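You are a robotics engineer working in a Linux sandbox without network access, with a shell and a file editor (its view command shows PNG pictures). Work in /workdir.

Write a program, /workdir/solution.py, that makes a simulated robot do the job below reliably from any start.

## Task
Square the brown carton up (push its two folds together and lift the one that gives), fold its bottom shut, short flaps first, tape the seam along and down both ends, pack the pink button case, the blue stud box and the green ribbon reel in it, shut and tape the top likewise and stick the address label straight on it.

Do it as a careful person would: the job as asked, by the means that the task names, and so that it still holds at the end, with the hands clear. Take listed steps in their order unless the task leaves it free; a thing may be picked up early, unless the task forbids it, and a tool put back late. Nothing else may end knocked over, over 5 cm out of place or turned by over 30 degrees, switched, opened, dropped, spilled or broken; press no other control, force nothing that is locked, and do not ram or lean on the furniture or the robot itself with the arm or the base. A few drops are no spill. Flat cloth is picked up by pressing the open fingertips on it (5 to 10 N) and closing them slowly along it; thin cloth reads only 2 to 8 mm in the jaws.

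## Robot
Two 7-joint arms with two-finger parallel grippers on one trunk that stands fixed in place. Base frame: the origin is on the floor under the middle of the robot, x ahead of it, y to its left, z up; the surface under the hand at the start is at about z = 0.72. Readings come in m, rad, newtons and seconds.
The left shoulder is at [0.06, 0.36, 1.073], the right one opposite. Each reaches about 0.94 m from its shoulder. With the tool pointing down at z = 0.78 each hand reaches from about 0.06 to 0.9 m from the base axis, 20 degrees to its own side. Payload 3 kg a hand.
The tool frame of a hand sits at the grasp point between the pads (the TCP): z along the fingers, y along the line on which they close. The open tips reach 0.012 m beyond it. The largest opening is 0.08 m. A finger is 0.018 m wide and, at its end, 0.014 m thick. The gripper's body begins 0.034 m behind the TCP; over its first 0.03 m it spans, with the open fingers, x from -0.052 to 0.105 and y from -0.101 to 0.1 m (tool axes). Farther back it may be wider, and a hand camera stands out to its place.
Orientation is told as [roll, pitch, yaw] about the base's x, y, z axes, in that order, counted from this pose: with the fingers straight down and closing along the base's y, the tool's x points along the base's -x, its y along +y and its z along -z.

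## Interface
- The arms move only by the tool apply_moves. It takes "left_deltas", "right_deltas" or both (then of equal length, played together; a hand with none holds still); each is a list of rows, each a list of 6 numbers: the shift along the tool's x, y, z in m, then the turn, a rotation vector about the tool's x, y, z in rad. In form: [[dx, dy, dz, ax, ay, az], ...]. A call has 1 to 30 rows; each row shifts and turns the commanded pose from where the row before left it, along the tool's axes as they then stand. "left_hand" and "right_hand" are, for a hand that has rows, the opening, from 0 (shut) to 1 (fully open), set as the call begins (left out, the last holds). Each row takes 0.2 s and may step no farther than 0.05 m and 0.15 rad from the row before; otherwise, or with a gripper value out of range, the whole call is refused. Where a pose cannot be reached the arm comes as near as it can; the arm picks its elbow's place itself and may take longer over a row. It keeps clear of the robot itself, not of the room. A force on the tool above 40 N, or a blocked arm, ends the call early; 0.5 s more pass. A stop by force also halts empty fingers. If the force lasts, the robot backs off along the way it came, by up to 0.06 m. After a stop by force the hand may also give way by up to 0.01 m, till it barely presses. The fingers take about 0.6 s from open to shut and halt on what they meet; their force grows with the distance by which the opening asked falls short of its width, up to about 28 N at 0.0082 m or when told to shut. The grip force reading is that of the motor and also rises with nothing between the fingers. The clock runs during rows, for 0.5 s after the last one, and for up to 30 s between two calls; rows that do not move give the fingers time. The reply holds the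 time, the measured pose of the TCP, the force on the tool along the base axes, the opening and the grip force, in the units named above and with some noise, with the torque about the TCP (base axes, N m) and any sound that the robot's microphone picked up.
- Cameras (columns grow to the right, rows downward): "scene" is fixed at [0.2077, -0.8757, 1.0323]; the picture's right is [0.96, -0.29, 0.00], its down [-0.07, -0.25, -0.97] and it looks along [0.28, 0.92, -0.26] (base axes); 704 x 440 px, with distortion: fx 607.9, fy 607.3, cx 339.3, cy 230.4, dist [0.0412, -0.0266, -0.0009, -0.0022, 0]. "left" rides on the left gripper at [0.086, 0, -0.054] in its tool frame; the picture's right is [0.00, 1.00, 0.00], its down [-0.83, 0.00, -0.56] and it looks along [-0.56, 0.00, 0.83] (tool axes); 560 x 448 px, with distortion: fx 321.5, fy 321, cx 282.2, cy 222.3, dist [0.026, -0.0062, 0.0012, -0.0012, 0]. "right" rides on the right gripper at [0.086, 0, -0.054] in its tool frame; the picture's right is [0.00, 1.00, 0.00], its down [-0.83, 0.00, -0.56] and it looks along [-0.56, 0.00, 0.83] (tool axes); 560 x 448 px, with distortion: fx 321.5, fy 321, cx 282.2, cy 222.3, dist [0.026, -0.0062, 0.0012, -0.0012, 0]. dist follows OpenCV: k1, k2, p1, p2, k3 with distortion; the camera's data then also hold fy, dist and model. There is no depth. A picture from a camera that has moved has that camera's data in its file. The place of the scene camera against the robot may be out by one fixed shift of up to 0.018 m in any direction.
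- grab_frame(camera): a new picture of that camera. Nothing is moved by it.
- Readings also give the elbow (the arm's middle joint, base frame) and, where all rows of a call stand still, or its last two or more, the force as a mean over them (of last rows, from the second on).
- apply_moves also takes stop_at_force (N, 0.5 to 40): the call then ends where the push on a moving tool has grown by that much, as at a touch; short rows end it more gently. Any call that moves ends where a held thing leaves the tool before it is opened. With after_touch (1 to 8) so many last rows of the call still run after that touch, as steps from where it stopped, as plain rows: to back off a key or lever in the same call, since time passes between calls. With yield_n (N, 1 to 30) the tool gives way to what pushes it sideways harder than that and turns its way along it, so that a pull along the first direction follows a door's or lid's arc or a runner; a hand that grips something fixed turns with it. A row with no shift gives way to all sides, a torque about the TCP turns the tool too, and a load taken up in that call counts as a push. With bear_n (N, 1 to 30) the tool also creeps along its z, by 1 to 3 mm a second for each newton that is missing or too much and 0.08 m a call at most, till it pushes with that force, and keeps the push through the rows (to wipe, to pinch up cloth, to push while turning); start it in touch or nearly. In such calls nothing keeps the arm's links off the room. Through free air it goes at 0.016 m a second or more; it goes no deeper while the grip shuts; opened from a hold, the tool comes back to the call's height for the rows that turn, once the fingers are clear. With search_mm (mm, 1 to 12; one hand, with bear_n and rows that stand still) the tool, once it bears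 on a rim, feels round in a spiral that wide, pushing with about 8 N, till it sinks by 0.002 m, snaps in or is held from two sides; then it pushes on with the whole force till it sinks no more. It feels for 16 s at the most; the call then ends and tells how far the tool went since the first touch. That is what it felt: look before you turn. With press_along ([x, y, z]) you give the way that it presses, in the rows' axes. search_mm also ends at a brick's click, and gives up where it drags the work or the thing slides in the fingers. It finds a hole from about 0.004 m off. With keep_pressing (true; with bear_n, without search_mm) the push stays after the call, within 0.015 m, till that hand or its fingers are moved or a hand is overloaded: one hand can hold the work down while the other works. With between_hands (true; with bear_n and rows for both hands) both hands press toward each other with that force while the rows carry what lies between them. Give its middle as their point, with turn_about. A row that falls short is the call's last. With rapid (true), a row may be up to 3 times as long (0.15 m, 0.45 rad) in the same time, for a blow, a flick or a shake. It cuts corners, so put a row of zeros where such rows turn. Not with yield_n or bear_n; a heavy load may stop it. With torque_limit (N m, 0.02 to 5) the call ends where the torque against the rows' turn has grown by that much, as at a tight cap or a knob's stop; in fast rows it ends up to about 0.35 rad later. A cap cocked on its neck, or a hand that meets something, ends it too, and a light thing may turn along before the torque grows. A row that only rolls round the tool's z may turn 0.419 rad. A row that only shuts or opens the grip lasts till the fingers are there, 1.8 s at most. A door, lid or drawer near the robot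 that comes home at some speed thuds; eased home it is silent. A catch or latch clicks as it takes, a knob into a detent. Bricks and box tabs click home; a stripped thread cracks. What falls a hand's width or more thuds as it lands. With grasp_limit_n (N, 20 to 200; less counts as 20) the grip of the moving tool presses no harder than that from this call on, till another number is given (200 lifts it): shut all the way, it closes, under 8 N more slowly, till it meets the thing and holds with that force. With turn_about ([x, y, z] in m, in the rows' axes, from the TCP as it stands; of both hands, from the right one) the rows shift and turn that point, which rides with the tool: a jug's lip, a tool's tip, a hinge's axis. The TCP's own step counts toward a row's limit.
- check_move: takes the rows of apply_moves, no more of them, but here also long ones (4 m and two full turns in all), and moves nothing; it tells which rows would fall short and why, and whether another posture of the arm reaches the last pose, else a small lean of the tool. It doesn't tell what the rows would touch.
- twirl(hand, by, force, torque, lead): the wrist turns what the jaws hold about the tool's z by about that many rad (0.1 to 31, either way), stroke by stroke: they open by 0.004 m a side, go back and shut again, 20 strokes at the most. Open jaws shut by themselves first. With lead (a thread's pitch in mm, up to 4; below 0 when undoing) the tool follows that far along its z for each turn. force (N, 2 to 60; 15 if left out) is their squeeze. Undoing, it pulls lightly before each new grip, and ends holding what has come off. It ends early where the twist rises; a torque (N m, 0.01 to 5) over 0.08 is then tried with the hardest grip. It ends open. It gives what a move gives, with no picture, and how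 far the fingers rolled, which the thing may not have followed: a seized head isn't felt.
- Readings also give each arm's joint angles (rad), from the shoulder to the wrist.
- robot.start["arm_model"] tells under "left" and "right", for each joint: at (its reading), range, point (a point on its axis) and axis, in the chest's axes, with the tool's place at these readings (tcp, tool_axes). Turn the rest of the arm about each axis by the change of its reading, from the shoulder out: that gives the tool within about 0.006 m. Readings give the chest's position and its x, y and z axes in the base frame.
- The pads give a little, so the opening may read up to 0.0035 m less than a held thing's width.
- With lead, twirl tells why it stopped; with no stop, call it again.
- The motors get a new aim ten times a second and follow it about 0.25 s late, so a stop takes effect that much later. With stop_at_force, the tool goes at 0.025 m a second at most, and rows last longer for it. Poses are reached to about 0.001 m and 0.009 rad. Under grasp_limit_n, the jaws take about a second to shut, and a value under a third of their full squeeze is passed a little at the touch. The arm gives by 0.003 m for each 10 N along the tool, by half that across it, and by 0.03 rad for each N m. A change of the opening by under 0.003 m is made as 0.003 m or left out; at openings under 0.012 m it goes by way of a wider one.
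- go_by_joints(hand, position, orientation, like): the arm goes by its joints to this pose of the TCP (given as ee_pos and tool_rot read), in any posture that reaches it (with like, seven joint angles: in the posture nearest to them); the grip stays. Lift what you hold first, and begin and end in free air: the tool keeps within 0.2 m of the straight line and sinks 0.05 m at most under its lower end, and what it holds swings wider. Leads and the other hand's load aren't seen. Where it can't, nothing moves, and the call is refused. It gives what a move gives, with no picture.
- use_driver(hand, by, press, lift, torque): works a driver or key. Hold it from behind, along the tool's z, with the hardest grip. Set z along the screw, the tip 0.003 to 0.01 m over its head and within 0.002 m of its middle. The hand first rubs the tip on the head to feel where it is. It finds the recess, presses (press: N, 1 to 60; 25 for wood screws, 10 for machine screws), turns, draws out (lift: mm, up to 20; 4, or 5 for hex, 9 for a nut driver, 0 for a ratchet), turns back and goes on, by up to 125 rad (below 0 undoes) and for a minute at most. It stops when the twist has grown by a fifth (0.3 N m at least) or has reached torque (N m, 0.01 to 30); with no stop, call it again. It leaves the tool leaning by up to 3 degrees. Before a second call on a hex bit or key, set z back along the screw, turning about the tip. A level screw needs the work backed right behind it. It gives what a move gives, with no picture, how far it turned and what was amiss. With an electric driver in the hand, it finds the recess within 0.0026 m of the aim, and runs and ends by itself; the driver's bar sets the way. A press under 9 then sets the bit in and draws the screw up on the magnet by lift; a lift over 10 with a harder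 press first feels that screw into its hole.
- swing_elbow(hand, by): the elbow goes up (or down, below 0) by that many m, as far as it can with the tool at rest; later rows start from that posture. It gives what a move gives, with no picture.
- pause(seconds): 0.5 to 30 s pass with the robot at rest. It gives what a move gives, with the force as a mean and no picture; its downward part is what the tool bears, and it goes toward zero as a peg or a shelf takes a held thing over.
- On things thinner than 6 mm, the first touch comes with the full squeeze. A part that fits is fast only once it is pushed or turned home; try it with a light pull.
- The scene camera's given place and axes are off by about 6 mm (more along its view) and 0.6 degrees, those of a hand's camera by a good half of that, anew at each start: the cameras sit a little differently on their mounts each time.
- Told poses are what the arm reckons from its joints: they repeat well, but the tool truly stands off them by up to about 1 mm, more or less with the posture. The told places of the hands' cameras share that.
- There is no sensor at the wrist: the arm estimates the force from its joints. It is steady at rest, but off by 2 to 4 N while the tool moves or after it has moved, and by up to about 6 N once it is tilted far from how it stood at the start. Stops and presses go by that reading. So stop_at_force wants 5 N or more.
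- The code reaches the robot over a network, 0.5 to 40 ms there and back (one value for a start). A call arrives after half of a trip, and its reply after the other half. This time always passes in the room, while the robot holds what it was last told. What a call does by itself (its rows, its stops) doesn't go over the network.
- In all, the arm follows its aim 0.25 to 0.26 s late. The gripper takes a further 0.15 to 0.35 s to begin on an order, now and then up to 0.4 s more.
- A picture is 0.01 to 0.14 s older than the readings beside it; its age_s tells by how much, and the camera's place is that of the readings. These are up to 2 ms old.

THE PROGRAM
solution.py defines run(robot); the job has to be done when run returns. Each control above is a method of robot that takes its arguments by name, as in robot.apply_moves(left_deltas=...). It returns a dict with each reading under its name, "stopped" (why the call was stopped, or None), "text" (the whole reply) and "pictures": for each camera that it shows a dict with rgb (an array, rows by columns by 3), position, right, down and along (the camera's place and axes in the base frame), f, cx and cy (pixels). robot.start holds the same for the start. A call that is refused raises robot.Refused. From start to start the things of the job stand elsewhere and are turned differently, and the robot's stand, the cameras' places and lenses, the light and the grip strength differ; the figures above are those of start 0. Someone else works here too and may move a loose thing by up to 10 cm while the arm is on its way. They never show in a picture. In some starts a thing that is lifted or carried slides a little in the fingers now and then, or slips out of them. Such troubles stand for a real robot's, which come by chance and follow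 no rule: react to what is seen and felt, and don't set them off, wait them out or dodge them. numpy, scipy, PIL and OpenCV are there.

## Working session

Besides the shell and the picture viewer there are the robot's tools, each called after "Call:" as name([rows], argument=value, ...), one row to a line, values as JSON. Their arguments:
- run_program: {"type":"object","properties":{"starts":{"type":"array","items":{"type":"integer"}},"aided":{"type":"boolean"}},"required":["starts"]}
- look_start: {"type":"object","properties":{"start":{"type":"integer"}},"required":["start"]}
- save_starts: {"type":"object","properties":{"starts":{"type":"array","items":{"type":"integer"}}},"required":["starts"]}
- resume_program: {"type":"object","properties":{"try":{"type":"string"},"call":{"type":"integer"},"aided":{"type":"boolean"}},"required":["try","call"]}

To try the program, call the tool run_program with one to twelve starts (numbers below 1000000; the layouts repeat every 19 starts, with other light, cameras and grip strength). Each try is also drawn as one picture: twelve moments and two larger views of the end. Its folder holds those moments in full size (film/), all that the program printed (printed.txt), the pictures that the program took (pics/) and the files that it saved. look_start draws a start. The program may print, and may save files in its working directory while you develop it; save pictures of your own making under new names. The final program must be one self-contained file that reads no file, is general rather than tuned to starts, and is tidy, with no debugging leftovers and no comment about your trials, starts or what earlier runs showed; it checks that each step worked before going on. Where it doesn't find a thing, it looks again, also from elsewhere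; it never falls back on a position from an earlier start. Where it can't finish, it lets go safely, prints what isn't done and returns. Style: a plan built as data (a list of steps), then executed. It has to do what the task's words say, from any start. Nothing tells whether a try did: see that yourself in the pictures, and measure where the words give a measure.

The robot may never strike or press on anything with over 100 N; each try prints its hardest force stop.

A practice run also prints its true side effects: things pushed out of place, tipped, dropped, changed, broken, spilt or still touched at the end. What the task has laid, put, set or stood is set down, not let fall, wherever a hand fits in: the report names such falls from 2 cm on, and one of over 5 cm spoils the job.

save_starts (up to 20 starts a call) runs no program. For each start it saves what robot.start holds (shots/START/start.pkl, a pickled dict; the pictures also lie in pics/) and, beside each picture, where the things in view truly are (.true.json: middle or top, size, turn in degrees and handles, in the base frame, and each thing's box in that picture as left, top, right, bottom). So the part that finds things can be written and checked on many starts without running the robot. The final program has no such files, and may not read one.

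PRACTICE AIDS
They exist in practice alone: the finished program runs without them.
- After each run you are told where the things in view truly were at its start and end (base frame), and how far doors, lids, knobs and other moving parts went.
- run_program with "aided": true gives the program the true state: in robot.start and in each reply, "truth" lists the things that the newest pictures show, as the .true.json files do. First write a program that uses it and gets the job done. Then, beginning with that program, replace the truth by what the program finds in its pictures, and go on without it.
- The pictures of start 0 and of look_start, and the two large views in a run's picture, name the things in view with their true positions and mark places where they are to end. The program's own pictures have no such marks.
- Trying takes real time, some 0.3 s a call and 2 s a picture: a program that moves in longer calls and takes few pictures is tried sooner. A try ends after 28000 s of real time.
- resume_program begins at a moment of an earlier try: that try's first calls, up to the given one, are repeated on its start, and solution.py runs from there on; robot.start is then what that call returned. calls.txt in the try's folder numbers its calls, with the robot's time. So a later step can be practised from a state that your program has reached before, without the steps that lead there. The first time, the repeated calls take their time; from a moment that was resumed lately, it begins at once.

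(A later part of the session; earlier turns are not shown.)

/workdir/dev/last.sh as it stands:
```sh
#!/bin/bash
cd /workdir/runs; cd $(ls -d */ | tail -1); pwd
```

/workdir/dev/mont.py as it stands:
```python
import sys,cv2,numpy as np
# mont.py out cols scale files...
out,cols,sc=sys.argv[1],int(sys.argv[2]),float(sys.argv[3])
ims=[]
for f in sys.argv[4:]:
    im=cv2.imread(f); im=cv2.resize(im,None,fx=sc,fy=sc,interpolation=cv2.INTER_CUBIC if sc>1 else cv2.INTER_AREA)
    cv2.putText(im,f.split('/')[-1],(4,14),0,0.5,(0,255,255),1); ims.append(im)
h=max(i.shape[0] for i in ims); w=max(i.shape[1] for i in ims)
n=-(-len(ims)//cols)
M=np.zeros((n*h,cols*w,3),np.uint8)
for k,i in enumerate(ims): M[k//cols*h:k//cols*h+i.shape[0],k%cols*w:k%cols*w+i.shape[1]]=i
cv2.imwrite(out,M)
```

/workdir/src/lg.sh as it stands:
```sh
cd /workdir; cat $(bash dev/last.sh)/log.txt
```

Call:
resume_program(try="074_start8", call=487, aided=true)

```text
start 8: the program ran to its end; ended at 917 s after 23 calls; force stops 0; side effects: carton right is still touched; tape gun is still touched; picture: runs/075_start8/film.png
truly, at the start (base frame, m): brown carton middle [0.363, -0.041, 0.722], turned -88.0 degrees; pink button case middle [0.306, 0.15, 0.735], turned 86.0 degrees; brown carton inside top [0.321, -0.042, 0.793], turned -88.0 degrees; blue stud box middle [0.434, 0.137, 0.736], turned -11.0 degrees; green ribbon reel middle [0.577, -0.101, 0.734], turned -7.0 degrees; address label middle [0.553, 0.198, 0.795], turned -106.0 degrees; label feeder middle [0.578, 0.191, 0.757], turned -106.0 degrees; brown carton back top flap middle [0.452, -0.177, 0.731], turned to 0.0 degrees (shut 90.0, open 0.0); leaflet middle [0.743, -0.11, 0.853], turned -90.0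 degrees; brown carton back wall middle [0.368, -0.181, 0.731], turned to 178.0 degrees (shut 90.0, open 0.0); brown carton front top flap middle [0.447, -0.038, 0.722], turned to 0.0 degrees (shut 90.0, open 0.0); brown carton left top flap middle [0.441, -0.003, 0.728], turned to 0.0 degrees (shut 90.0, open 0.0); red tape gun middle [0.467, -0.401, 0.749], turned 3.0 degrees; brown carton left wall middle [0.362, -0.006, 0.728], turned to 2.0 degrees (shut 90.0, open 0.0); brown carton back bottom flap middle [0.285, -0.184, 0.731], turned to 0.0 degrees (shut 90.0, open 0.0); brown carton front bottom flap middle [0.279, -0.044, 0.722], turned to 0.0 degrees (shut 90.0, open 0.0)
truly, at the end (base frame, m): brown carton middle [0.337, -0.312, 0.77], turned -137.0 degrees; address label middle [0.553, 0.206, 0.795], turned -110.0 degrees; red tape gun middle [0.301, -0.249, 0.958], turned 47.0 degrees; brown carton front top flap middle [0.313, -0.286, 0.818], turned to 90.1 degrees (shut 90.0, open 0.0); brown carton back top flap middle [0.262, -0.235, 0.818], turned to 90.1 degrees (shut 90.0, open 0.0); brown carton right top flap middle [0.235, -0.309, 0.814], turned to 89.7 degrees (shut 90.0, open 0.0); brown carton left top flap middle [0.34, -0.212, 0.814], turned to 89.7 degrees (shut 90.0, open 0.0); brown carton back wall middle [0.238, -0.209, 0.77], turned to 90.8 degrees (shut 90.0, open 0.0); brown carton left wall middle [0.365, -0.187, 0.77], turned to 89.2 degrees (shut 90.0, open 0.0); rubber pad middle [0.337, -0.57, 0.724], turned -90.0 degrees; blue thread cone middle [0.502, -0.56, 0.774], turned -90.0 degrees; red thread cone middle [0.582, -0.518, 0.774], turned -90.0 degrees
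truly, parts that move: brown carton back top flap turns from 90 (shut) to 0 (open) degrees: 0 at the start, 0 to 90.3 on the way, 90.1 at the end; brown carton back wall turns from 90 (shut) to 0 (open) degrees: 178 at the start, 90.8 to 178 on the way, 90.8 at the end; brown carton front top flap turns from 90 (shut) to 0 (open) degrees: 0 at the start, 0 to 90.3 on the way, 90.1 at the end; brown carton left top flap turns from 90 (shut) to 0 (open) degrees: 0 at the start, 0 to 90 on the way, 89.7 at the end; brown carton left wall turns from 90 (shut) to 0 (open) degrees: 2 at the start, 2 to 89.2 on the way, 89.2 at the end; brown carton back bottom flap turns from 90 (shut) to 0 (open) degrees: 0 at the start, 0 to 90 on the way, 89.9 at the end; brown carton front bottom flap turns from 90 (shut) to 0 (open) degrees: 0 at the start, 0 to 90 on the way, 89.9 at the end; brown carton right top flap turns from 90 (shut) to 0 (open) degrees: 87.2 at the start, 87.2 to 90 on the way, 89.7 at the end
```

```bash
bash /workdir/src/lg.sh | cut -c1-160 | grep -v "^  rate"; cd $(bash /workdir/dev/last.sh); python3 ../../dev/mont.py /tmp/m.png 3 0.8 $(ls pics/*.png | tail -6)
```

```text
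  TEXT 488 ['heard: rip'] rip
  [488] r p=0.536 0.002 0.948 e=0.5 0.7 0.3 F=5.8 11.7 -3.0 g=0.0218
        (0.1145, -0.05, 97) -3.7 12.5 -3.0 1.06 -0.37 0.68 L 5.0 -1.0 11.7
  [489] r p=0.534 -0.001 0.948 e=1.1 0.7 0.5 F=6.8 10.1 -2.4 g=0.0222
        (0.1115, -0.05, 97) -1.9 12.0 -2.4 1.19 -0.37 0.60 L 3.9 -2.3 13.9
  TEXT 490 ['heard: snap, rip'] snap, rip
  [490] r p=0.534 -0.000 0.972 e=1.0 1.3 -0.2 F=6.3 10.3 -4.1 g=0.0222
        (0.1115, -0.025, 97) -2.4 11.8 -4.1 1.05 -0.43 0.61 L 3.8 -2.3 13.6
  TEXT 491 ['heard: rip'] rip
  [491] r p=0.534 -0.000 0.993 e=1.0 1.3 -0.2 F=5.7 10.1 -3.1 g=0.0222
        (0.1115, -0.004, 97) -2.7 11.3 -3.1 1.06 -0.26 0.66 L 3.7 -2.3 13.9
* 492 up bb=90 bt=90 bw=91 fb=90 ft=90 lt=90 rb=90 rt=90 rw=89 [0.472, -0.172, 0.77] -133.0 90
  TEXT 493 ['heard: rip'] rip
  [493] r p=0.520 -0.015 1.010 e=0.4 0.6 0.2 F=5.4 9.1 -0.8 g=0.0222
        (0.107, 0.008, 92) -2.3 10.3 -0.8 0.74 -0.37 0.69 L 4.1 -2.3 13.4
  [494] r p=0.509 -0.026 1.011 e=1.4 2.3 1.8 F=8.2 13.7 3.4 g=0.023
        (0.09, 0.008, 92) -3.3 15.6 3.4 1.35 -0.22 0.85 L 4.3 -2.4 13.3
* 495 top bb=90 bt=90 bw=91 fb=90 ft=90 lt=90 rb=90 rt=90 rw=89 [0.472, -0.172, 0.77] -133.0 90
  [496] l p=0.360 -0.116 0.936 e=-0.2 0.1 0.5 F=3.4 -3.8 -0.2 g=0.08
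* 498 left off bb=90 bt=90 bw=91 fb=90 ft=90 lb=90 lt=90 lw=89 rt=90 rw=89 [0.457, -0.188, 0.77] -134.0 90
  travel 503 left 2 off 0.01 t=895
  [505] r p=0.425 -0.116 1.011 e=-0.1 0.8 -0.3 F=4.7 7.9 -2.3 g=0.0218
        (0.04, 0.008, 70) -2.0 9.0 -2.3 0.68 -0.23 0.48 L 3.1 0.7 -1.2
  [507] r p=0.341 -0.206 0.980 e=0.5 1.0 -0.8 F=4.2 7.7 -2.0 g=0.0218
        (-0.01, 0.008, 45) -2.2 8.5 -2.0 0.43 -0.16 0.55 L 1.7 -2.1 0.5
* 508 middle bb=90 bt=90 bw=91 fb=90 ft=90 lb=90 lt=90 lw=89 rt=90 rw=89 [0.39, -0.26, 0.77] -135.0 90
(135, 25, 0) 0.009148717248769554
(135, 25, 180) 0.02896180251109034
(110, 25, 0) -0.013582717120702553
(110, 25, 180) 0.0381172054392754
(90, 25, 0) -0.015433552301868839
(90, 25, 180) 0.037261277657971624
(90, 35, 0) 0.004379812585349592
(90, 35, 180) 0.05527361114132729
(180, 25, 0) -0.031228121449454836
(180, 25, 180) -0.031228125963480926
  [509] r p=0.271 -0.282 0.971 e=0.0 0.2 0.0 F=3.9 5.6 3.7 g=0.0222
        (-0.1, 0.008, 40) -1.0 6.8 3.7 1.01 -0.22 0.42 L 1.9 -1.1 -1.0
* 510 end bb=90 bt=90 bw=91 fb=90 ft=90 lb=90 lt=90 lw=89 rt=90 rw=89 [0.337, -0.312, 0.77] -137.0 90
```

View /tmp/m.png

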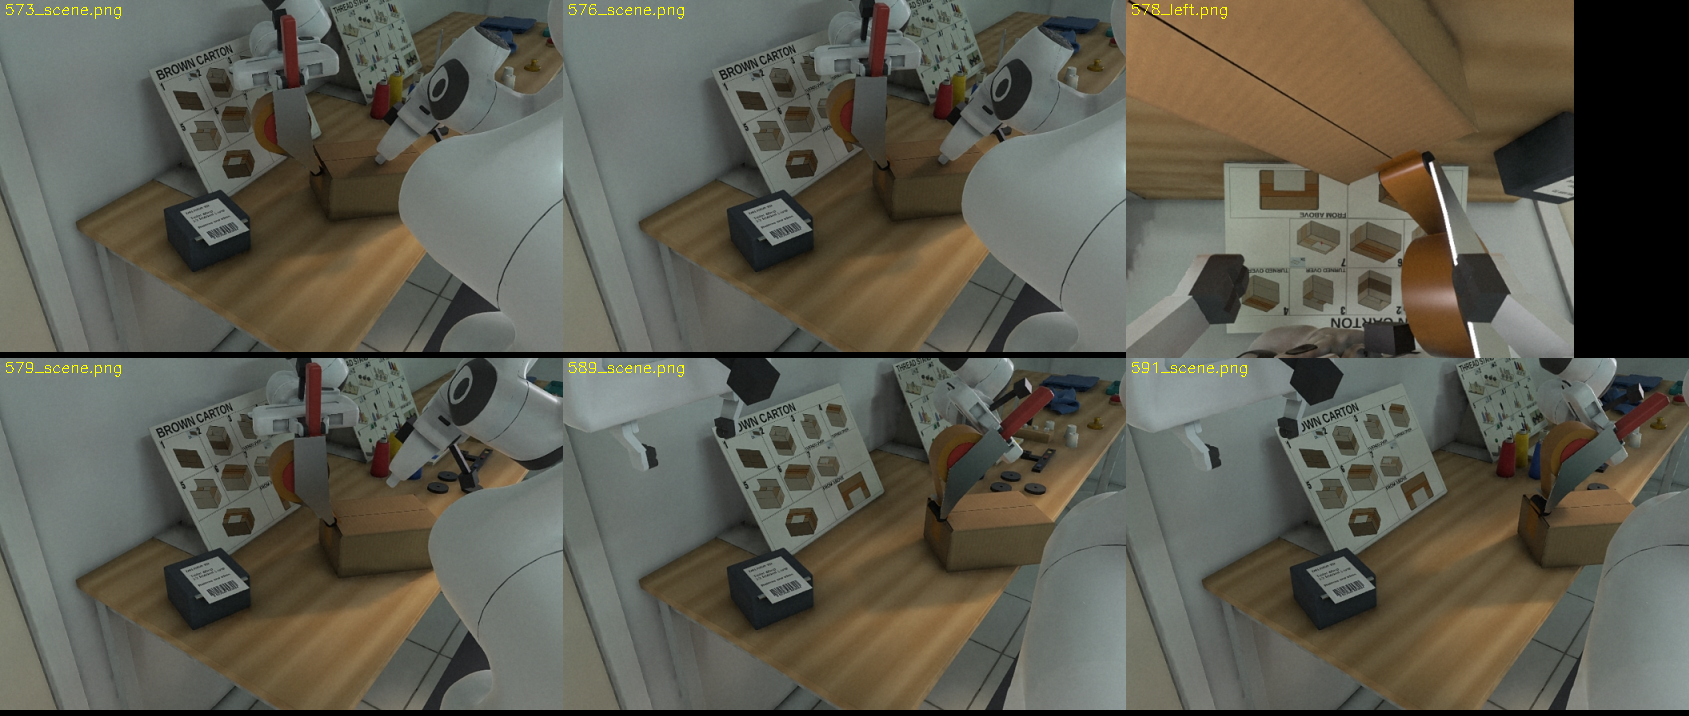

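```bash
cd /workdir/src; ls -la; cat a_math.py b_arm.py
```

```text
total 208
drwxr-xr-x 2 agent agent  4096 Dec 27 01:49 .
drwxr-xr-x 9 agent agent  4096 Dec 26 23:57 ..
-rw-r--r-- 1 agent agent  2441 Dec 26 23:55 a_math.py
-rw-r--r-- 1 agent agent  7569 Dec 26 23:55 b_arm.py
-rw-r--r-- 1 agent agent 11856 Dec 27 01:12 c_rig.py
-rw-r--r-- 1 agent agent   466 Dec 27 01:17 d_see.py
-rw-r--r-- 1 agent agent  4240 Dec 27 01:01 dev_log.py
-rw-r--r-- 1 agent agent    45 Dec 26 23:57 lg.sh
-rw-r--r-- 1 agent agent   129 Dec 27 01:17 mk.sh
-rw-r--r-- 1 agent agent   944 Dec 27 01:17 off.py
-rw-r--r-- 1 agent agent   637 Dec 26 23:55 t1.py
-rw-r--r-- 1 agent agent 87180 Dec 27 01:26 truth19.pkl
-rw-r--r-- 1 agent agent  4031 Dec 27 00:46 x0.py
-rw-r--r-- 1 agent agent  3010 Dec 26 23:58 x1.py
-rw-r--r-- 1 agent agent  1277 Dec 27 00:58 x10.py
-rw-r--r-- 1 agent agent  1698 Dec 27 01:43 x11.py
-rw-r--r-- 1 agent agent   797 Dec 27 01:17 x12.py
-rw-r--r-- 1 agent agent   848 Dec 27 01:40 x13.py
-rw-r--r-- 1 agent agent  1481 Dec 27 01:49 x14.py
-rw-r--r-- 1 agent agent  2717 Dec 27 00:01 x2.py
-rw-r--r-- 1 agent agent  2466 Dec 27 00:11 x3.py
-rw-r--r-- 1 agent agent  1710 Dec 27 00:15 x4.py
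-rw-r--r-- 1 agent agent  2033 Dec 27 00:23 x5.py
-rw-r--r-- 1 agent agent  2216 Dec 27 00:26 x6.py
-rw-r--r-- 1 agent agent  2273 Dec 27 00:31 x7.py
-rw-r--r-- 1 agent agent   506 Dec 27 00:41 x8.py
-rw-r--r-- 1 agent agent  1630 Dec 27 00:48 x9.py
import math
from collections import namedtuple

import cv2
import numpy as np
from scipy.optimize import least_squares
from scipy.spatial.transform import Rotation

# ---------------------------------------------------------------- poses (4 x 4, metres and degrees)

X, Y, Z = np.eye(3)
HANDS = ("left", "right")
SIDE = {"left": 1, "right": -1}
OTHER = {"left": "right", "right": "left"}


def vec(*values):
    return np.array(values, float)


def sin(degrees):
    return math.sin(math.radians(degrees))


def cos(degrees):
    return math.cos(math.radians(degrees))


def pose(position, axes):
    result = np.eye(4)
    result[:3, :3], result[:3, 3] = axes, position
    return result


def shift(x=0.0, y=0.0, z=0.0):
    return pose((x, y, z), np.eye(3))


def turn(axis, degrees):
    return pose(0, Rotation.from_rotvec(axis * math.radians(degrees)).as_matrix())


def place(x, y, z, yaw):
    return shift(x, y, z) @ turn(Z, yaw)


def yaw_of(frame):
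    return math.degrees(math.atan2(frame[1, 0], frame[0, 0]))


def carry(frame, points):
    return np.asarray(points, float) @ frame[:3, :3].T + frame[:3, 3]


def difference(start, end):
    """Shift and rotation vector that lead from one pose to another, in the first one's axes."""
    step = np.linalg.inv(start) @ end
    return np.r_[step[:3, 3], Rotation.from_matrix(step[:3, :3]).as_rotvec()]


def subdivide(starts, paths, step, angle):
    """Cuts the paths of one or both hands into equally many small steps."""
    result = {hand: [] for hand in paths}
    last = dict(starts)
    for index in range(max(len(path) for path in paths.values())):
        goals = {hand: path[min(index, len(path) - 1)] for hand, path in paths.items()}
        deltas = {hand: difference(last[hand], goals[hand]) for hand in paths}
        count = max(max(np.linalg.norm(d[:3]) / step, np.linalg.norm(d[3:]) / angle) for d in deltas.values())
        count = max(1, math.ceil(count - 1e-6))
        for hand, delta in deltas.items():
            for part in np.arange(1, count + 1) / count:
                result[hand].append(last[hand] @ pose(delta[:3] * part, Rotation.from_rotvec(delta[3:] * part).as_matrix()))
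        last = goals
    return result


DOWN = turn(Y, 180)
TIP = 0.012
FINGER_HALF_WIDTH = 0.009
FINGER_THICKNESS = 0.015
FULL_GAP = 0.08


def fingertip(x=0.0, y=0.0):
    """Leads from a point of the fingertips' end plane to the TCP."""
    return shift(-x, -y, -TIP)


# ---------------------------------------------------------------- model of the arms

LINKS = [(0, 0, 0), (0, 0, -1), (0, 0.316, 1), (0.0825, 0, 1), (-0.0825, 0.384, -1), (0, 0, 1), (0.088, 0, 1)]
FLANGE_TO_TCP = 0.207
JOINT_LOW = vec(-2.862, -1.728, -2.862, 0.105, -2.862, -0.576, -3.648)
JOINT_HIGH = vec(2.862, 1.728, 2.862, 3.037, 2.862, 3.124, 2.077)
LINK_BALLS = [np.array(balls) for balls in (
    [(0, -.07, 0, .06), (0, -.02, 0, .06), (0, 0, -.12, .06), (0, 0, -.18, .062), (0, 0, -.26, .08)],
    [(0, 0, .02, .06), (0, 0, .07, .06), (0, -.07, .03, .055), (0, -.12, 0, .058), (0, -.17, 0, .058)],
    [(0, 0, -.06, .055), (0, 0, -.1, .058), (.04, .03, -.035, .055), (.0825, .06, 0, .053), (.0825, .02, 0, .053)],
    [(0, 0, .02, .053), (0, 0, .06, .053), (-.04, .035, .03, .055), (-.0825, .105, 0, .058), (-.0825, .06, 0, .055)],
    [(0, 0, -.22, .056), (0, .04, -.18, .05), (0, 0, -.17, .055), (0, .05, -.13, .052), (0, .065, -.09, .05),
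     (0, .075, -.05, .05), (0, .045, 0, .05), (0, .08, 0, .052)],
    [(0, 0, 0, .05), (.045, .015, 0, .05), (.088, .038, 0, .05), (.088, -.01, 0, .05)],
    [(0, 0, .075, .046), (.035, .035, .082, .028), (.048, .048, .085, .022)])]
BASE_BALLS, UPPER_ARM_BALLS, FOREARM_BALLS, ARM_BALLS = 5, 15, 26, 35
HAND_BALLS = np.array(
    [(0, y, -.054, .021) for y in np.linspace(-.083, .083, 7)] + [(0, y, -.08, .03) for y in np.linspace(-.072, .072, 5)]
    + [(-.037, y, z, .017) for y in (-.004, .004) for z in (-.06, -.075)]
    + [(x, y, z, .015) for x, z in ((.083, -.07), (.101, -.058)) for y in (-.01, .01)] + [(.055, 0, -.095, .016)])
NOTHING = np.zeros((0, 4))


def joint_signs(hand):
    mirror = -SIDE[hand]
    return vec(mirror, 1, mirror, -1, mirror, -1, mirror), vec(0, 0, 0, 0, 0, math.pi, mirror * math.pi / 4)


def shoulder(hand):
    return vec(0.06, 0.36 * SIDE[hand], 1.073)


def hand_mount(hand):
    return turn(Z, 180 + 45 * SIDE[hand])[:3, :3]


def link_step(index, angles):
    length, offset, twist = LINKS[index]
    tilt = np.array([[1, 0, 0], [0, 0, -twist], [0, twist, 0]]) if twist else np.eye(3)
    spin = np.zeros((len(angles), 3, 3))
    spin[:, 0, 0] = spin[:, 1, 1] = np.cos(angles)
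    spin[:, 1, 0] = np.sin(angles)
    spin[:, 0, 1], spin[:, 2, 2] = -spin[:, 1, 0], 1
    return X * length + tilt[:, 2] * offset, tilt @ spin


def link_frames(hand, joints):
    """Origins and axes of the seven links and the tool, for rows of joint angles."""
    signs, zero = joint_signs(hand)
    angles = np.atleast_2d(joints) * signs + zero
    origin, axes, frames = shoulder(hand)[None], np.eye(3)[None], []
    for index in range(7):
        offset, rotation = link_step(index, angles[:, index])
        origin, axes = origin + axes @ offset + np.zeros((len(angles), 1)), axes @ rotation
        frames.append((origin, axes))
    return frames + [(origin + axes[:, :, 2] * FLANGE_TO_TCP, axes @ hand_mount(hand))]


def tool_pose(hand, joints):
    origin, axes = link_frames(hand, joints)[-1]
    return pose(origin[0], axes[0])


def finger_balls(gap):
    return np.array([(0, side * (gap / 2 + y), z, radius) for side in (-1, 1)
                     for y, z, radius in ((.007, .003, .009), (.014, -.02, .013))])


def placed_balls(origins, axes, balls):
    centres = origins[:, None] + np.einsum("nij,bj->nbi", axes, balls[:, :3])
    return np.concatenate([centres, np.broadcast_to(balls[:, 3:], centres.shape[:2] + (1,))], -1)


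def arm_balls(hand, joints, extra=NOTHING):
    """Balls that enclose the arm, the hand and whatever extra rides with the tool."""
    groups = LINK_BALLS + [np.vstack([HAND_BALLS, extra])]
    return np.concatenate([placed_balls(*frame, balls) for frame, balls in zip(link_frames(hand, joints), groups)], 1)


def ball_gap(first, second):
    distances = np.linalg.norm(first[..., :, None, :3] - second[..., None, :, :3], axis=-1)
    return (distances - first[..., :, None, 3] - second[..., None, :, 3]).min((-1, -2))


def own_gap(balls):
    """How far the wrist, the hand and its load stay from their own arm."""
    gap = ball_gap(balls[..., ARM_BALLS:, :], balls[..., :UPPER_ARM_BALLS, :])
    gap = np.minimum(gap, ball_gap(balls[..., FOREARM_BALLS:ARM_BALLS, :], balls[..., :BASE_BALLS, :]))
    load = balls[..., ARM_BALLS + len(HAND_BALLS):, :]
    return np.minimum(gap, ball_gap(load, balls[..., :FOREARM_BALLS + 2, :])) if load.shape[-2] else gap


def joint_margin(joints):
    return np.minimum(joints - JOINT_LOW, JOINT_HIGH - joints).min(-1)


def postures(hand, target, margin=0.2, count=120):
    """All joint angles that reach a pose, sampled along the last joint."""
    signs, zero = joint_signs(hand)
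    last = np.linspace(JOINT_LOW[6] + margin, JOINT_HIGH[6] - margin, count) * signs[6] + zero[6]
    offset, rotation = link_step(6, last)
    axes6 = target[:3, :3] @ hand_mount(hand).T @ rotation.transpose(0, 2, 1)
    back = shoulder(hand) - (target[:3, 3] - FLANGE_TO_TCP * target[:3, 2] - axes6 @ offset)
    upper, fore, knee = LINKS[2][1], LINKS[4][1], LINKS[3][0]
    a, b = math.hypot(upper, knee), math.hypot(fore, knee)
    found = []
    with np.errstate(invalid="ignore"):
        elbow = np.arccos((a * a + b * b - (back ** 2).sum(1)) / (2 * a * b))
        elbow += math.atan2(upper, knee) + math.atan2(fore, knee) - 2 * math.pi
        across = np.sign(knee - knee * np.cos(elbow) - upper * np.sin(elbow))
        along = knee * np.sin(elbow) - upper * np.cos(elbow) - fore
        back6 = np.einsum("nji,nj->ni", axes6, back)
        rise = np.arcsin(along / np.hypot(back6[:, 0], back6[:, 1]))
        for bend in (rise, math.pi - rise):
            bend = (bend - np.arctan2(back6[:, 1], back6[:, 0]) + 1) % (2 * math.pi) - 1
            axes5 = axes6 @ link_step(5, bend)[1].transpose(0, 2, 1)
            back5 = np.einsum("nji,nj->ni", axes5, back)
            twist = np.arctan2(-back5[:, 1] * across, back5[:, 0] * across)
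            axes3 = axes5 @ link_step(4, twist)[1].transpose(0, 2, 1) @ link_step(3, elbow)[1].transpose(0, 2, 1)
            for s in (1, -1):
                found.append(np.stack([np.arctan2(s * axes3[:, 1, 2], s * axes3[:, 0, 2]), s * np.arccos(axes3[:, 2, 2]),
                                       np.arctan2(s * axes3[:, 2, 1], -s * axes3[:, 2, 0]), elbow, twist, bend, last], 1))
    joints = (np.vstack(found) - zero) * signs
    return joints[joint_margin(joints) > margin]


def follow(hand, joints, path):
    """Joint angles along a path of small steps, by least joint motion as the arm does it; NaN once it is lost."""
    joints, signs, result = np.array(np.atleast_2d(joints), float), joint_signs(hand)[0], []
    lost = np.zeros(len(joints), bool)
    for target in path:
        for _ in range(2):
            frames = link_frames(hand, joints)
            tcp, axes = frames[-1]
            spins = np.stack([frame[1][:, :, 2] for frame in frames[:7]], 1) * signs[:, None]
            levers = tcp[:, None] - np.stack([frame[0] for frame in frames[:7]], 1)
            columns = np.concatenate([np.cross(spins, levers), spins], -1)
            error = np.c_[target[:3, 3] - tcp, np.cross(axes.transpose(0, 2, 1), target[:3, :3].T).sum(1) / 2]
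            normal = columns.transpose(0, 2, 1) @ columns + 1e-5 * np.eye(6)
            change = (columns @ np.linalg.solve(normal, error[..., None]))[..., 0]
            lost |= np.abs(change).max(1) > 0.5
            joints = joints + np.clip(change, -0.5, 0.5)
        lost |= np.linalg.norm(error, axis=1) > 0.02
        result.append(np.where(lost[:, None], np.nan, joints))
    return np.stack(result, 1)
```

```bash
cd /workdir/src; cat c_rig.py d_see.py dev_log.py
```

```text
# ---------------------------------------------------------------- obstacles and motion

class Trouble(Exception):
    """A step did not go as it should."""


Box = namedtuple("Box", "frame half")
ROOMY = 0.04
TRAVEL_GAP = 0.028
JOINT_WEIGHTS = vec(1, 1, 0.8, 0.8, 0.5, 0.4, 0.2)
REST = vec(-0.2, -0.6, 0, 2.45, 0, 1.29, -0.2)


def box_gap(balls, boxes):
    """Least distance of each set of balls from the boxes."""
    gap = np.full(balls.shape[:-2], 1.0)
    for frame, half in boxes:
        beyond = np.abs((balls[..., :3] - frame[:3, 3]) @ frame[:3, :3]) - half
        distance = np.linalg.norm(np.maximum(beyond, 0), axis=-1) + np.minimum(beyond.max(-1), 0)
        gap = np.minimum(gap, (distance - balls[..., 3]).min(-1, initial=1.0))
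    return gap


class Rig:
    """The robot, with what is known of the room around it."""

    def __init__(self, robot):
        self.robot = robot
        self.reading = dict(robot.start)
        self.aim = {hand: self.measured(hand) for hand in HANDS}
        self.load = {hand: NOTHING for hand in HANDS}
        self.obstacles = {"stand": [Box(shift(-0.1, 0, 0.54), vec(0.27, 0.6, 0.2))]}
        self.sounds = []
        self.random = np.random.default_rng(0)

    def call(self, control, **arguments):
        try:
            reply = getattr(self.robot, control)(**arguments)
        except self.robot.Refused as refusal:
            raise Trouble(f"the robot refused {control}: {refusal}") from refusal
        self.reading.update(reply)
        self.sounds += [sound.strip() for sound in str(reply.get("heard", "")).split(",") if sound]
        return reply

    def measured(self, hand):
        axes = Rotation.from_euler("xyz", self.reading[hand + "_tool_rot"]).as_matrix()
        return pose(self.reading[hand + "_ee_pos"], axes) @ DOWN

    def joints(self, hand):
        return vec(*self.reading[hand + "_joint angles"])

    def force(self, hand):
        return vec(*self.reading[hand + "_wrist_force"])

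    def gap(self, hand):
        return self.reading[hand + "_finger_gap"]

    def wait(self, seconds):
        self.call("pause", seconds=seconds)

    def move(self, paths, gap=None, step=0.035, angle=0.12, settle=0, **options):
        """Plays tool paths, {hand: [pose, ...]}; returns whether stop_at_force ended them."""
        steps = subdivide(self.aim, paths, step, angle)
        steps = {hand: poses + poses[-1:] * settle for hand, poses in steps.items()}
        for first in range(0, max(map(len, steps.values())), 30):
            for hand, poses in steps.items():
                part = [self.aim[hand]] + poses[first:first + 30]
                options[hand + "_deltas"] = [difference(a, b).tolist() for a, b in zip(part, part[1:])]
                if gap is not None:
                    options[hand + "_hand"] = gap / FULL_GAP
            reply = self.call("apply_moves", **options)
            if reply["stopped"] or "out of reach" in reply["text"]:
                self.aim = {hand: self.measured(hand) for hand in HANDS}
                if reply["stopped"] and "stop_at_force" in options:
                    return True
                raise Trouble(reply["stopped"] or "a pose was out of reach")
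            self.aim.update({hand: poses[first:first + 30][-1] for hand, poses in steps.items()})
        return False

    def set_gap(self, hands, gap, **options):
        self.move({hand: [self.aim[hand]] for hand in hands}, gap=gap, settle=4, **options)

    def boxes(self, without=()):
        return [box for name, boxes in self.obstacles.items() if name not in without for box in boxes]

    def balls(self, hand, joints=None, gap=None):
        fingers = finger_balls(self.gap(hand) if gap is None else gap)
        return arm_balls(hand, self.joints(hand) if joints is None else joints, np.vstack([fingers, self.load[hand]]))

    def room_gap(self, balls, work=()):
        """Distance of arm balls from the room. Fingers and load may touch the table, the whole hand the work."""
        body, fingers = ARM_BALLS, ARM_BALLS + len(HAND_BALLS)
        return np.minimum.reduce([box_gap(balls[..., BASE_BALLS:body, :], self.boxes()),
                                  box_gap(balls[..., body:fingers, :], self.boxes(work)),
                                  box_gap(balls[..., fingers:, :], self.boxes((*work, "table") if work else ()))])

    def hand_gap(self, paths, gap, work=()):
        """Distance of the hands alone from the room along their paths: a quick test before the arms are planned."""
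        least = 1.0
        for hand, path in paths.items():
            poses = np.array(subdivide({hand: path[0]}, {hand: path}, 0.02, 0.15)[hand])
            extra = np.vstack([finger_balls(gap), self.load[hand]])
            for balls, without in ((HAND_BALLS, work), (extra, (*work, "table"))):
                least = min(least, box_gap(placed_balls(poses[:, :3, 3], poses[:, :3, :3], balls), self.boxes(without)).min())
        return least

    def rate(self, paths, gap, work=(), keep=False):
        """Best postures to begin the paths in, and the clearance they leave. With keep, the present ones are rated."""
        starts = {hand: self.aim[hand] if keep else path[0] for hand, path in paths.items()}
        steps = subdivide(starts, paths, 0.02, 0.1)
        ranked = []
        for hand in paths:
            first = self.joints(hand)[None] if keep else postures(hand, starts[hand])
            first = first[::max(1, len(first) // 24)]
            joints = follow(hand, first, steps[hand]) if len(first) else np.zeros((0, 1, 7))
            margin = joint_margin(joints).min(1)
            usable = margin > (-0.05 if keep else 0.03)
            if not usable.any():
                return -1.0, None
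            first, joints, margin = first[usable], joints[usable], margin[usable]
            balls = self.balls(hand, joints.reshape(-1, 7), gap).reshape(*joints.shape[:2], -1, 4)
            room = np.minimum(self.room_gap(balls, work), own_gap(balls)).min(1)
            if len(paths) == 1:
                room = np.minimum(room, ball_gap(balls, self.balls(OTHER[hand])[0]).min(1))
            ease = 0.03 * np.minimum(margin, 0.4) - 0.001 * np.abs(first - self.joints(hand)).sum(1)
            order = np.argsort(-(np.minimum(room, ROOMY) + ease))[:8 if len(paths) == 2 else 1]
            ranked.append([(room[k], ease[k], {hand: first[k]}, balls[k]) for k in order])
        choices = ranked[0]
        if len(paths) == 2:
            choices = [(min(a[0], b[0], ball_gap(a[3], b[3]).min()), a[1] + b[1], {**a[2], **b[2]})
                       for a in ranked[0] for b in ranked[1]]
        best = max(choices, key=lambda choice: min(choice[0], ROOMY) + choice[1])
        return best[0], best[2]

    def clearance(self, hand, joints, others):
        balls = self.balls(hand, joints)
        return np.minimum.reduce([self.room_gap(balls), own_gap(balls), ball_gap(balls, others)])

    def route(self, hand, goal, standing):
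        """Joint angles to pass on a clear way to one arm's goal, or None: two random trees are grown till they meet."""
        start, others = standing[hand], self.balls(OTHER[hand], standing[OTHER[hand]])[0]
        ends = np.array([start, goal])
        end_room = self.clearance(hand, ends, others)
        if ball_gap(self.balls(hand, goal), others)[0] < TRAVEL_GAP:
            return None

        def advance(first, last):
            """The farthest clear point on a straight leg; near a tight end the way may be as tight as that end."""
            leg = np.linspace(first, last, int(np.abs(last - first).max() / 0.04) + 2)
            away = np.abs(leg[:, None] - ends).max(-1)
            needed = np.minimum(TRAVEL_GAP, (end_room - 0.002 + 0.04 * away).min(1))
            blocked = np.flatnonzero(self.clearance(hand, leg, others) < needed)
            return leg[max(blocked[0] - 2, 0)] if len(blocked) else last

        def reaches(first, last):
            return advance(first, last) is last

        def grow(tree, target):
            branch = min(tree, key=lambda nodes: np.linalg.norm((nodes[-1] - target) * JOINT_WEIGHTS))
            tree.append(branch + [advance(branch[-1], target)])
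            return tree[-1]

        if reaches(start, goal):
            return [goal]
        trees = [[start]], [[goal]]
        for attempt in range(400):
            around = (start, goal, REST, (start + goal) / 2)[self.random.integers(4)]
            sample = around + self.random.normal(size=7) * self.random.uniform(0.15, 0.8)
            own = grow(trees[attempt % 2], np.clip(sample, JOINT_LOW + 0.25, JOINT_HIGH - 0.25))
            other = grow(trees[1 - attempt % 2], own[-1])
            if other[-1] is own[-1]:
                way = own + other[-2::-1] if attempt % 2 == 0 else other + own[-2::-1]
                short = [0]
                while short[-1] < len(way) - 1:
                    short.append(next((k for k in range(len(way) - 1, short[-1] + 1, -1) if reaches(way[short[-1]], way[k])),
                                      short[-1] + 1))
                return [way[k] for k in short[1:]]
        return None

    def travel(self, hand, route):
        """Goes by the joints, in legs short enough to stay on the checked way; by rows where a leg is refused."""
        for end in route:
            legs = np.linspace(self.joints(hand), end, math.ceil(np.abs(end - self.joints(hand)).max()) + 1)[1:]
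            for joints in np.clip(legs, JOINT_LOW + 0.2, JOINT_HIGH - 0.2):
                target = tool_pose(hand, joints)
                try:
                    reply = self.call("go_by_joints", hand=hand, position=target[:3, 3].tolist(), like=joints.tolist(),
                                      orientation=Rotation.from_matrix((target @ DOWN)[:3, :3]).as_euler("xyz").tolist())
                except Trouble:
                    self.move({hand: [tool_pose(hand, between) for between in np.linspace(self.joints(hand), joints, 10)[1:]]})
                    continue
                if reply["stopped"]:
                    self.aim = {each: self.measured(each) for each in HANDS}
                    raise Trouble(reply["stopped"])
                self.aim[hand] = target

    def take_postures(self, goals):
        """Brings the arms to joint goals one after the other, in an order for which there is a way."""
        orders = [list(goals.items()), list(goals.items())[::-1]][:len(goals)]
        for order in orders + [[(hand, REST)] + order for order in orders for hand, _ in order[1:]]:
            standing, routes = {hand: self.joints(hand) for hand in HANDS}, []
            for hand, goal in order:
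                routes.append((hand, self.route(hand, goal, standing)))
                standing[hand] = goal
                if routes[-1][1] is None:
                    break
            else:
                for hand, route in routes:
                    self.travel(hand, route)
                return
        raise Trouble("the arms find no way to their places")

    def park(self, *hands):
        self.take_postures({hand: REST for hand in hands})

    def prepare(self, options, gap, work=(), least=0.0, tries=8):
        """Of (choice, paths) options, picks the roomiest, brings the hands to its first poses and returns the choice."""
        quick = [min(self.hand_gap(paths, gap, work), ROOMY / 2) for _, paths in options]
        best = (least, None, None)
        for index in np.argsort(-np.round(quick, 3), kind="stable")[:tries]:
            room, goals = self.rate(options[index][1], gap, work)
            if room > best[0]:
                best = (room, goals, options[index][0])
            if best[0] >= quick[index] - 0.002 and best[1]:
                break
        if best[1] is None:
            raise Trouble("there is no room for the hands")
        self.take_postures(best[1])
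        return best[2]


# ---------------------------------------------------------------- cameras

TABLE = 0.72
CAMERA_MOUNT = shift(0.0865, 0, -0.0535) @ turn(Y, -34.1) @ turn(Z, 90)


def viewpoint(target, distance, tilt, yaw):
    """Tool pose whose camera sees the target from that far, tilted from the vertical toward the yaw's direction."""
    camera = place(*target, yaw) @ turn(Y, -tilt) @ DOWN @ turn(Z, 90) @ shift(z=-distance)
    return camera @ np.linalg.inv(CAMERA_MOUNT)


# ======================= development harness
import pickle, glob, re, time, builtins
np.set_printoptions(precision=4, suppress=True, linewidth=160)
_LOG = open("log.txt", "w")
def print(*a):
    _LOG.write(" ".join(str(x) for x in a) + "\n"); _LOG.flush()
def fm(v, k=3): return ' '.join('%.*f' % (k, x) for x in np.ravel(v))
class Dev:
    n = 0; loud = False; truth = {}; reps = {}; aims = {}
_call, _move, _rate, _travel = Rig.call, Rig.move, Rig.rate, Rig.travel
def call(self, control, **a):
    Dev.aims[Dev.n] = dict(self.aim)
    try: rep = _call(self, control, **a)
    except Trouble as e: print('  REFUSED', Dev.n, e, a.get('hand'), a.get('like') and fm(a['like'], 2)); raise
    Dev.n += 1
    for t in rep.get('truth', []) or []: Dev.truth[t['name']] = t
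    Dev.reps[Dev.n] = {k: v for k, v in self.reading.items() if k not in ('pictures', 'arm_model', 'text')}
    Dev.reps[Dev.n]['control'] = control
    extra = [l for l in rep['text'].split('\n') if l and 'so far' not in l and not re.match(r'(t|left_|right_|chest|left joints|right joints|truth)[^:]*: [-\[\d]', l)]
    if rep.get('stopped') and 'stop_at_force' not in a: print('  STOP', Dev.n, rep['stopped'][:160])
    elif control != 'grab_frame' and [l for l in extra if not l.startswith(('stopped', 'taken')) and (Dev.loud or l != 'heard: rip')]: print('  TEXT', Dev.n, [l[:150] for l in extra], rep.get('heard'))
    return rep
def move(self, paths, **k):
    r = _move(self, paths, **k)
    if Dev.loud:
        for h in paths:
            print(f"  [{Dev.n}] {h[0]} p={fm(self.measured(h)[:3,3])} e={fm((self.measured(h)-self.aim[h])[:3,3]*1000,1)} F={fm(self.force(h),1)} g={self.gap(h)}" + (f" q={fm(self.joints(h),2)}" if joint_margin(self.joints(h)) < 0.1 else ''))
    return r
def rate(self, paths, *a, **k):
    r = _rate(self, paths, *a, **k)
    if Dev.loud: print('  rate %.3f' % r[0], r[1] and {h[0]: fm(q, 2) for h, q in r[1].items()})
    return r
def travel(self, hand, route):
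    _travel(self, hand, route); d = np.abs(self.joints(hand) - route[-1]).max()
    if d > 0.15 or Dev.loud: print('  travel', Dev.n, hand, len(route), 'off %.2f' % d, 't=%.0f' % self.reading['t'])
Rig.call, Rig.move, Rig.rate, Rig.travel = call, move, rate, travel
def dump(rig):
    Dev.aims[Dev.n] = dict(rig.aim); pickle.dump(Dev.aims, open('aims.pkl', 'wb')); pickle.dump(Dev.reps, open('reps.pkl', 'wb'))
def restore(rig, run_no, n):
    d = glob.glob('/workdir/runs/%03d_*' % run_no)[0]; Dev.n = n
    try:
        Dev.aims = {k: v for k, v in pickle.load(open(d + '/aims.pkl', 'rb')).items() if k <= n}; rig.aim = dict(Dev.aims[n])
    except FileNotFoundError: pass
def show(rig, tag, *cams):
    Dev.truth = {}
    for c in cams or ('scene',): rig.call('grab_frame', camera=c)
    t = Dev.truth.get('brown carton', {})
    a = ' '.join('%s=%.0f' % (''.join(w[0] for w in n[13:].replace(' flap', '').split()), v['now']) for n, v in sorted(Dev.truth.items()) if n.startswith('brown') and 'now' in v)
    print('*', Dev.n, tag, a, t.get('centre'), t.get('yaw'), t.get('tilt'))
def guarded(f):
    def run(robot):
        rig = Rig(robot)
        try: f(rig)
        except Trouble as e: print('TROUBLE', Dev.n, e)
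        finally: dump(rig)
    return run
def truth_room(rig, L, gun=None, **things):
    rig.obstacles['table'] = [Box(shift(L[0] - 0.2, L[1] - 0.6, 0.62), vec(0.29, 1.01, 0.1))]
    rig.obstacles['leaflet'] = [Box(shift(L[0], L[1], 0.853) @ turn(Y, 36) @ shift(0.02), vec(0.022, 0.21, 0.165))]
    rig.obstacles['clutter'] = [Box(shift(L[0] + x, L[1] + y, 0.72), vec(0.022, 0.022, 0.11)) for x, y in ((-0.161, -0.408), (-0.241, -0.45), (-0.161, -0.493))]
    size = dict(pink=(.04, .026, .015), blue=(.0425, .025, .016), reel=(.028, .028, .014), feeder=(.06, .075, .0375))
    for n, (x, y, a) in things.items(): rig.obstacles[n] = [Box(place(x, y, 0.72 + size[n][2], a), vec(*size[n]))]
    if gun is not None:
        G = place(gun[0], gun[1], 0.749, gun[2]) @ shift(0.1415, -0.0505)
        rig.obstacles['gun'] = [Box(G @ shift(-0.106, 0.06) @ turn(Z, a), vec(0.05, 0.0225, 0.029)) for a in (0, 45, 90, 135)] + [Box(G @ shift(-0.03, 0.015), vec(0.045, 0.028, 0.029)), Box(G @ shift(-0.23, 0.033), vec(0.066, 0.012, 0.016))]
        return G
```

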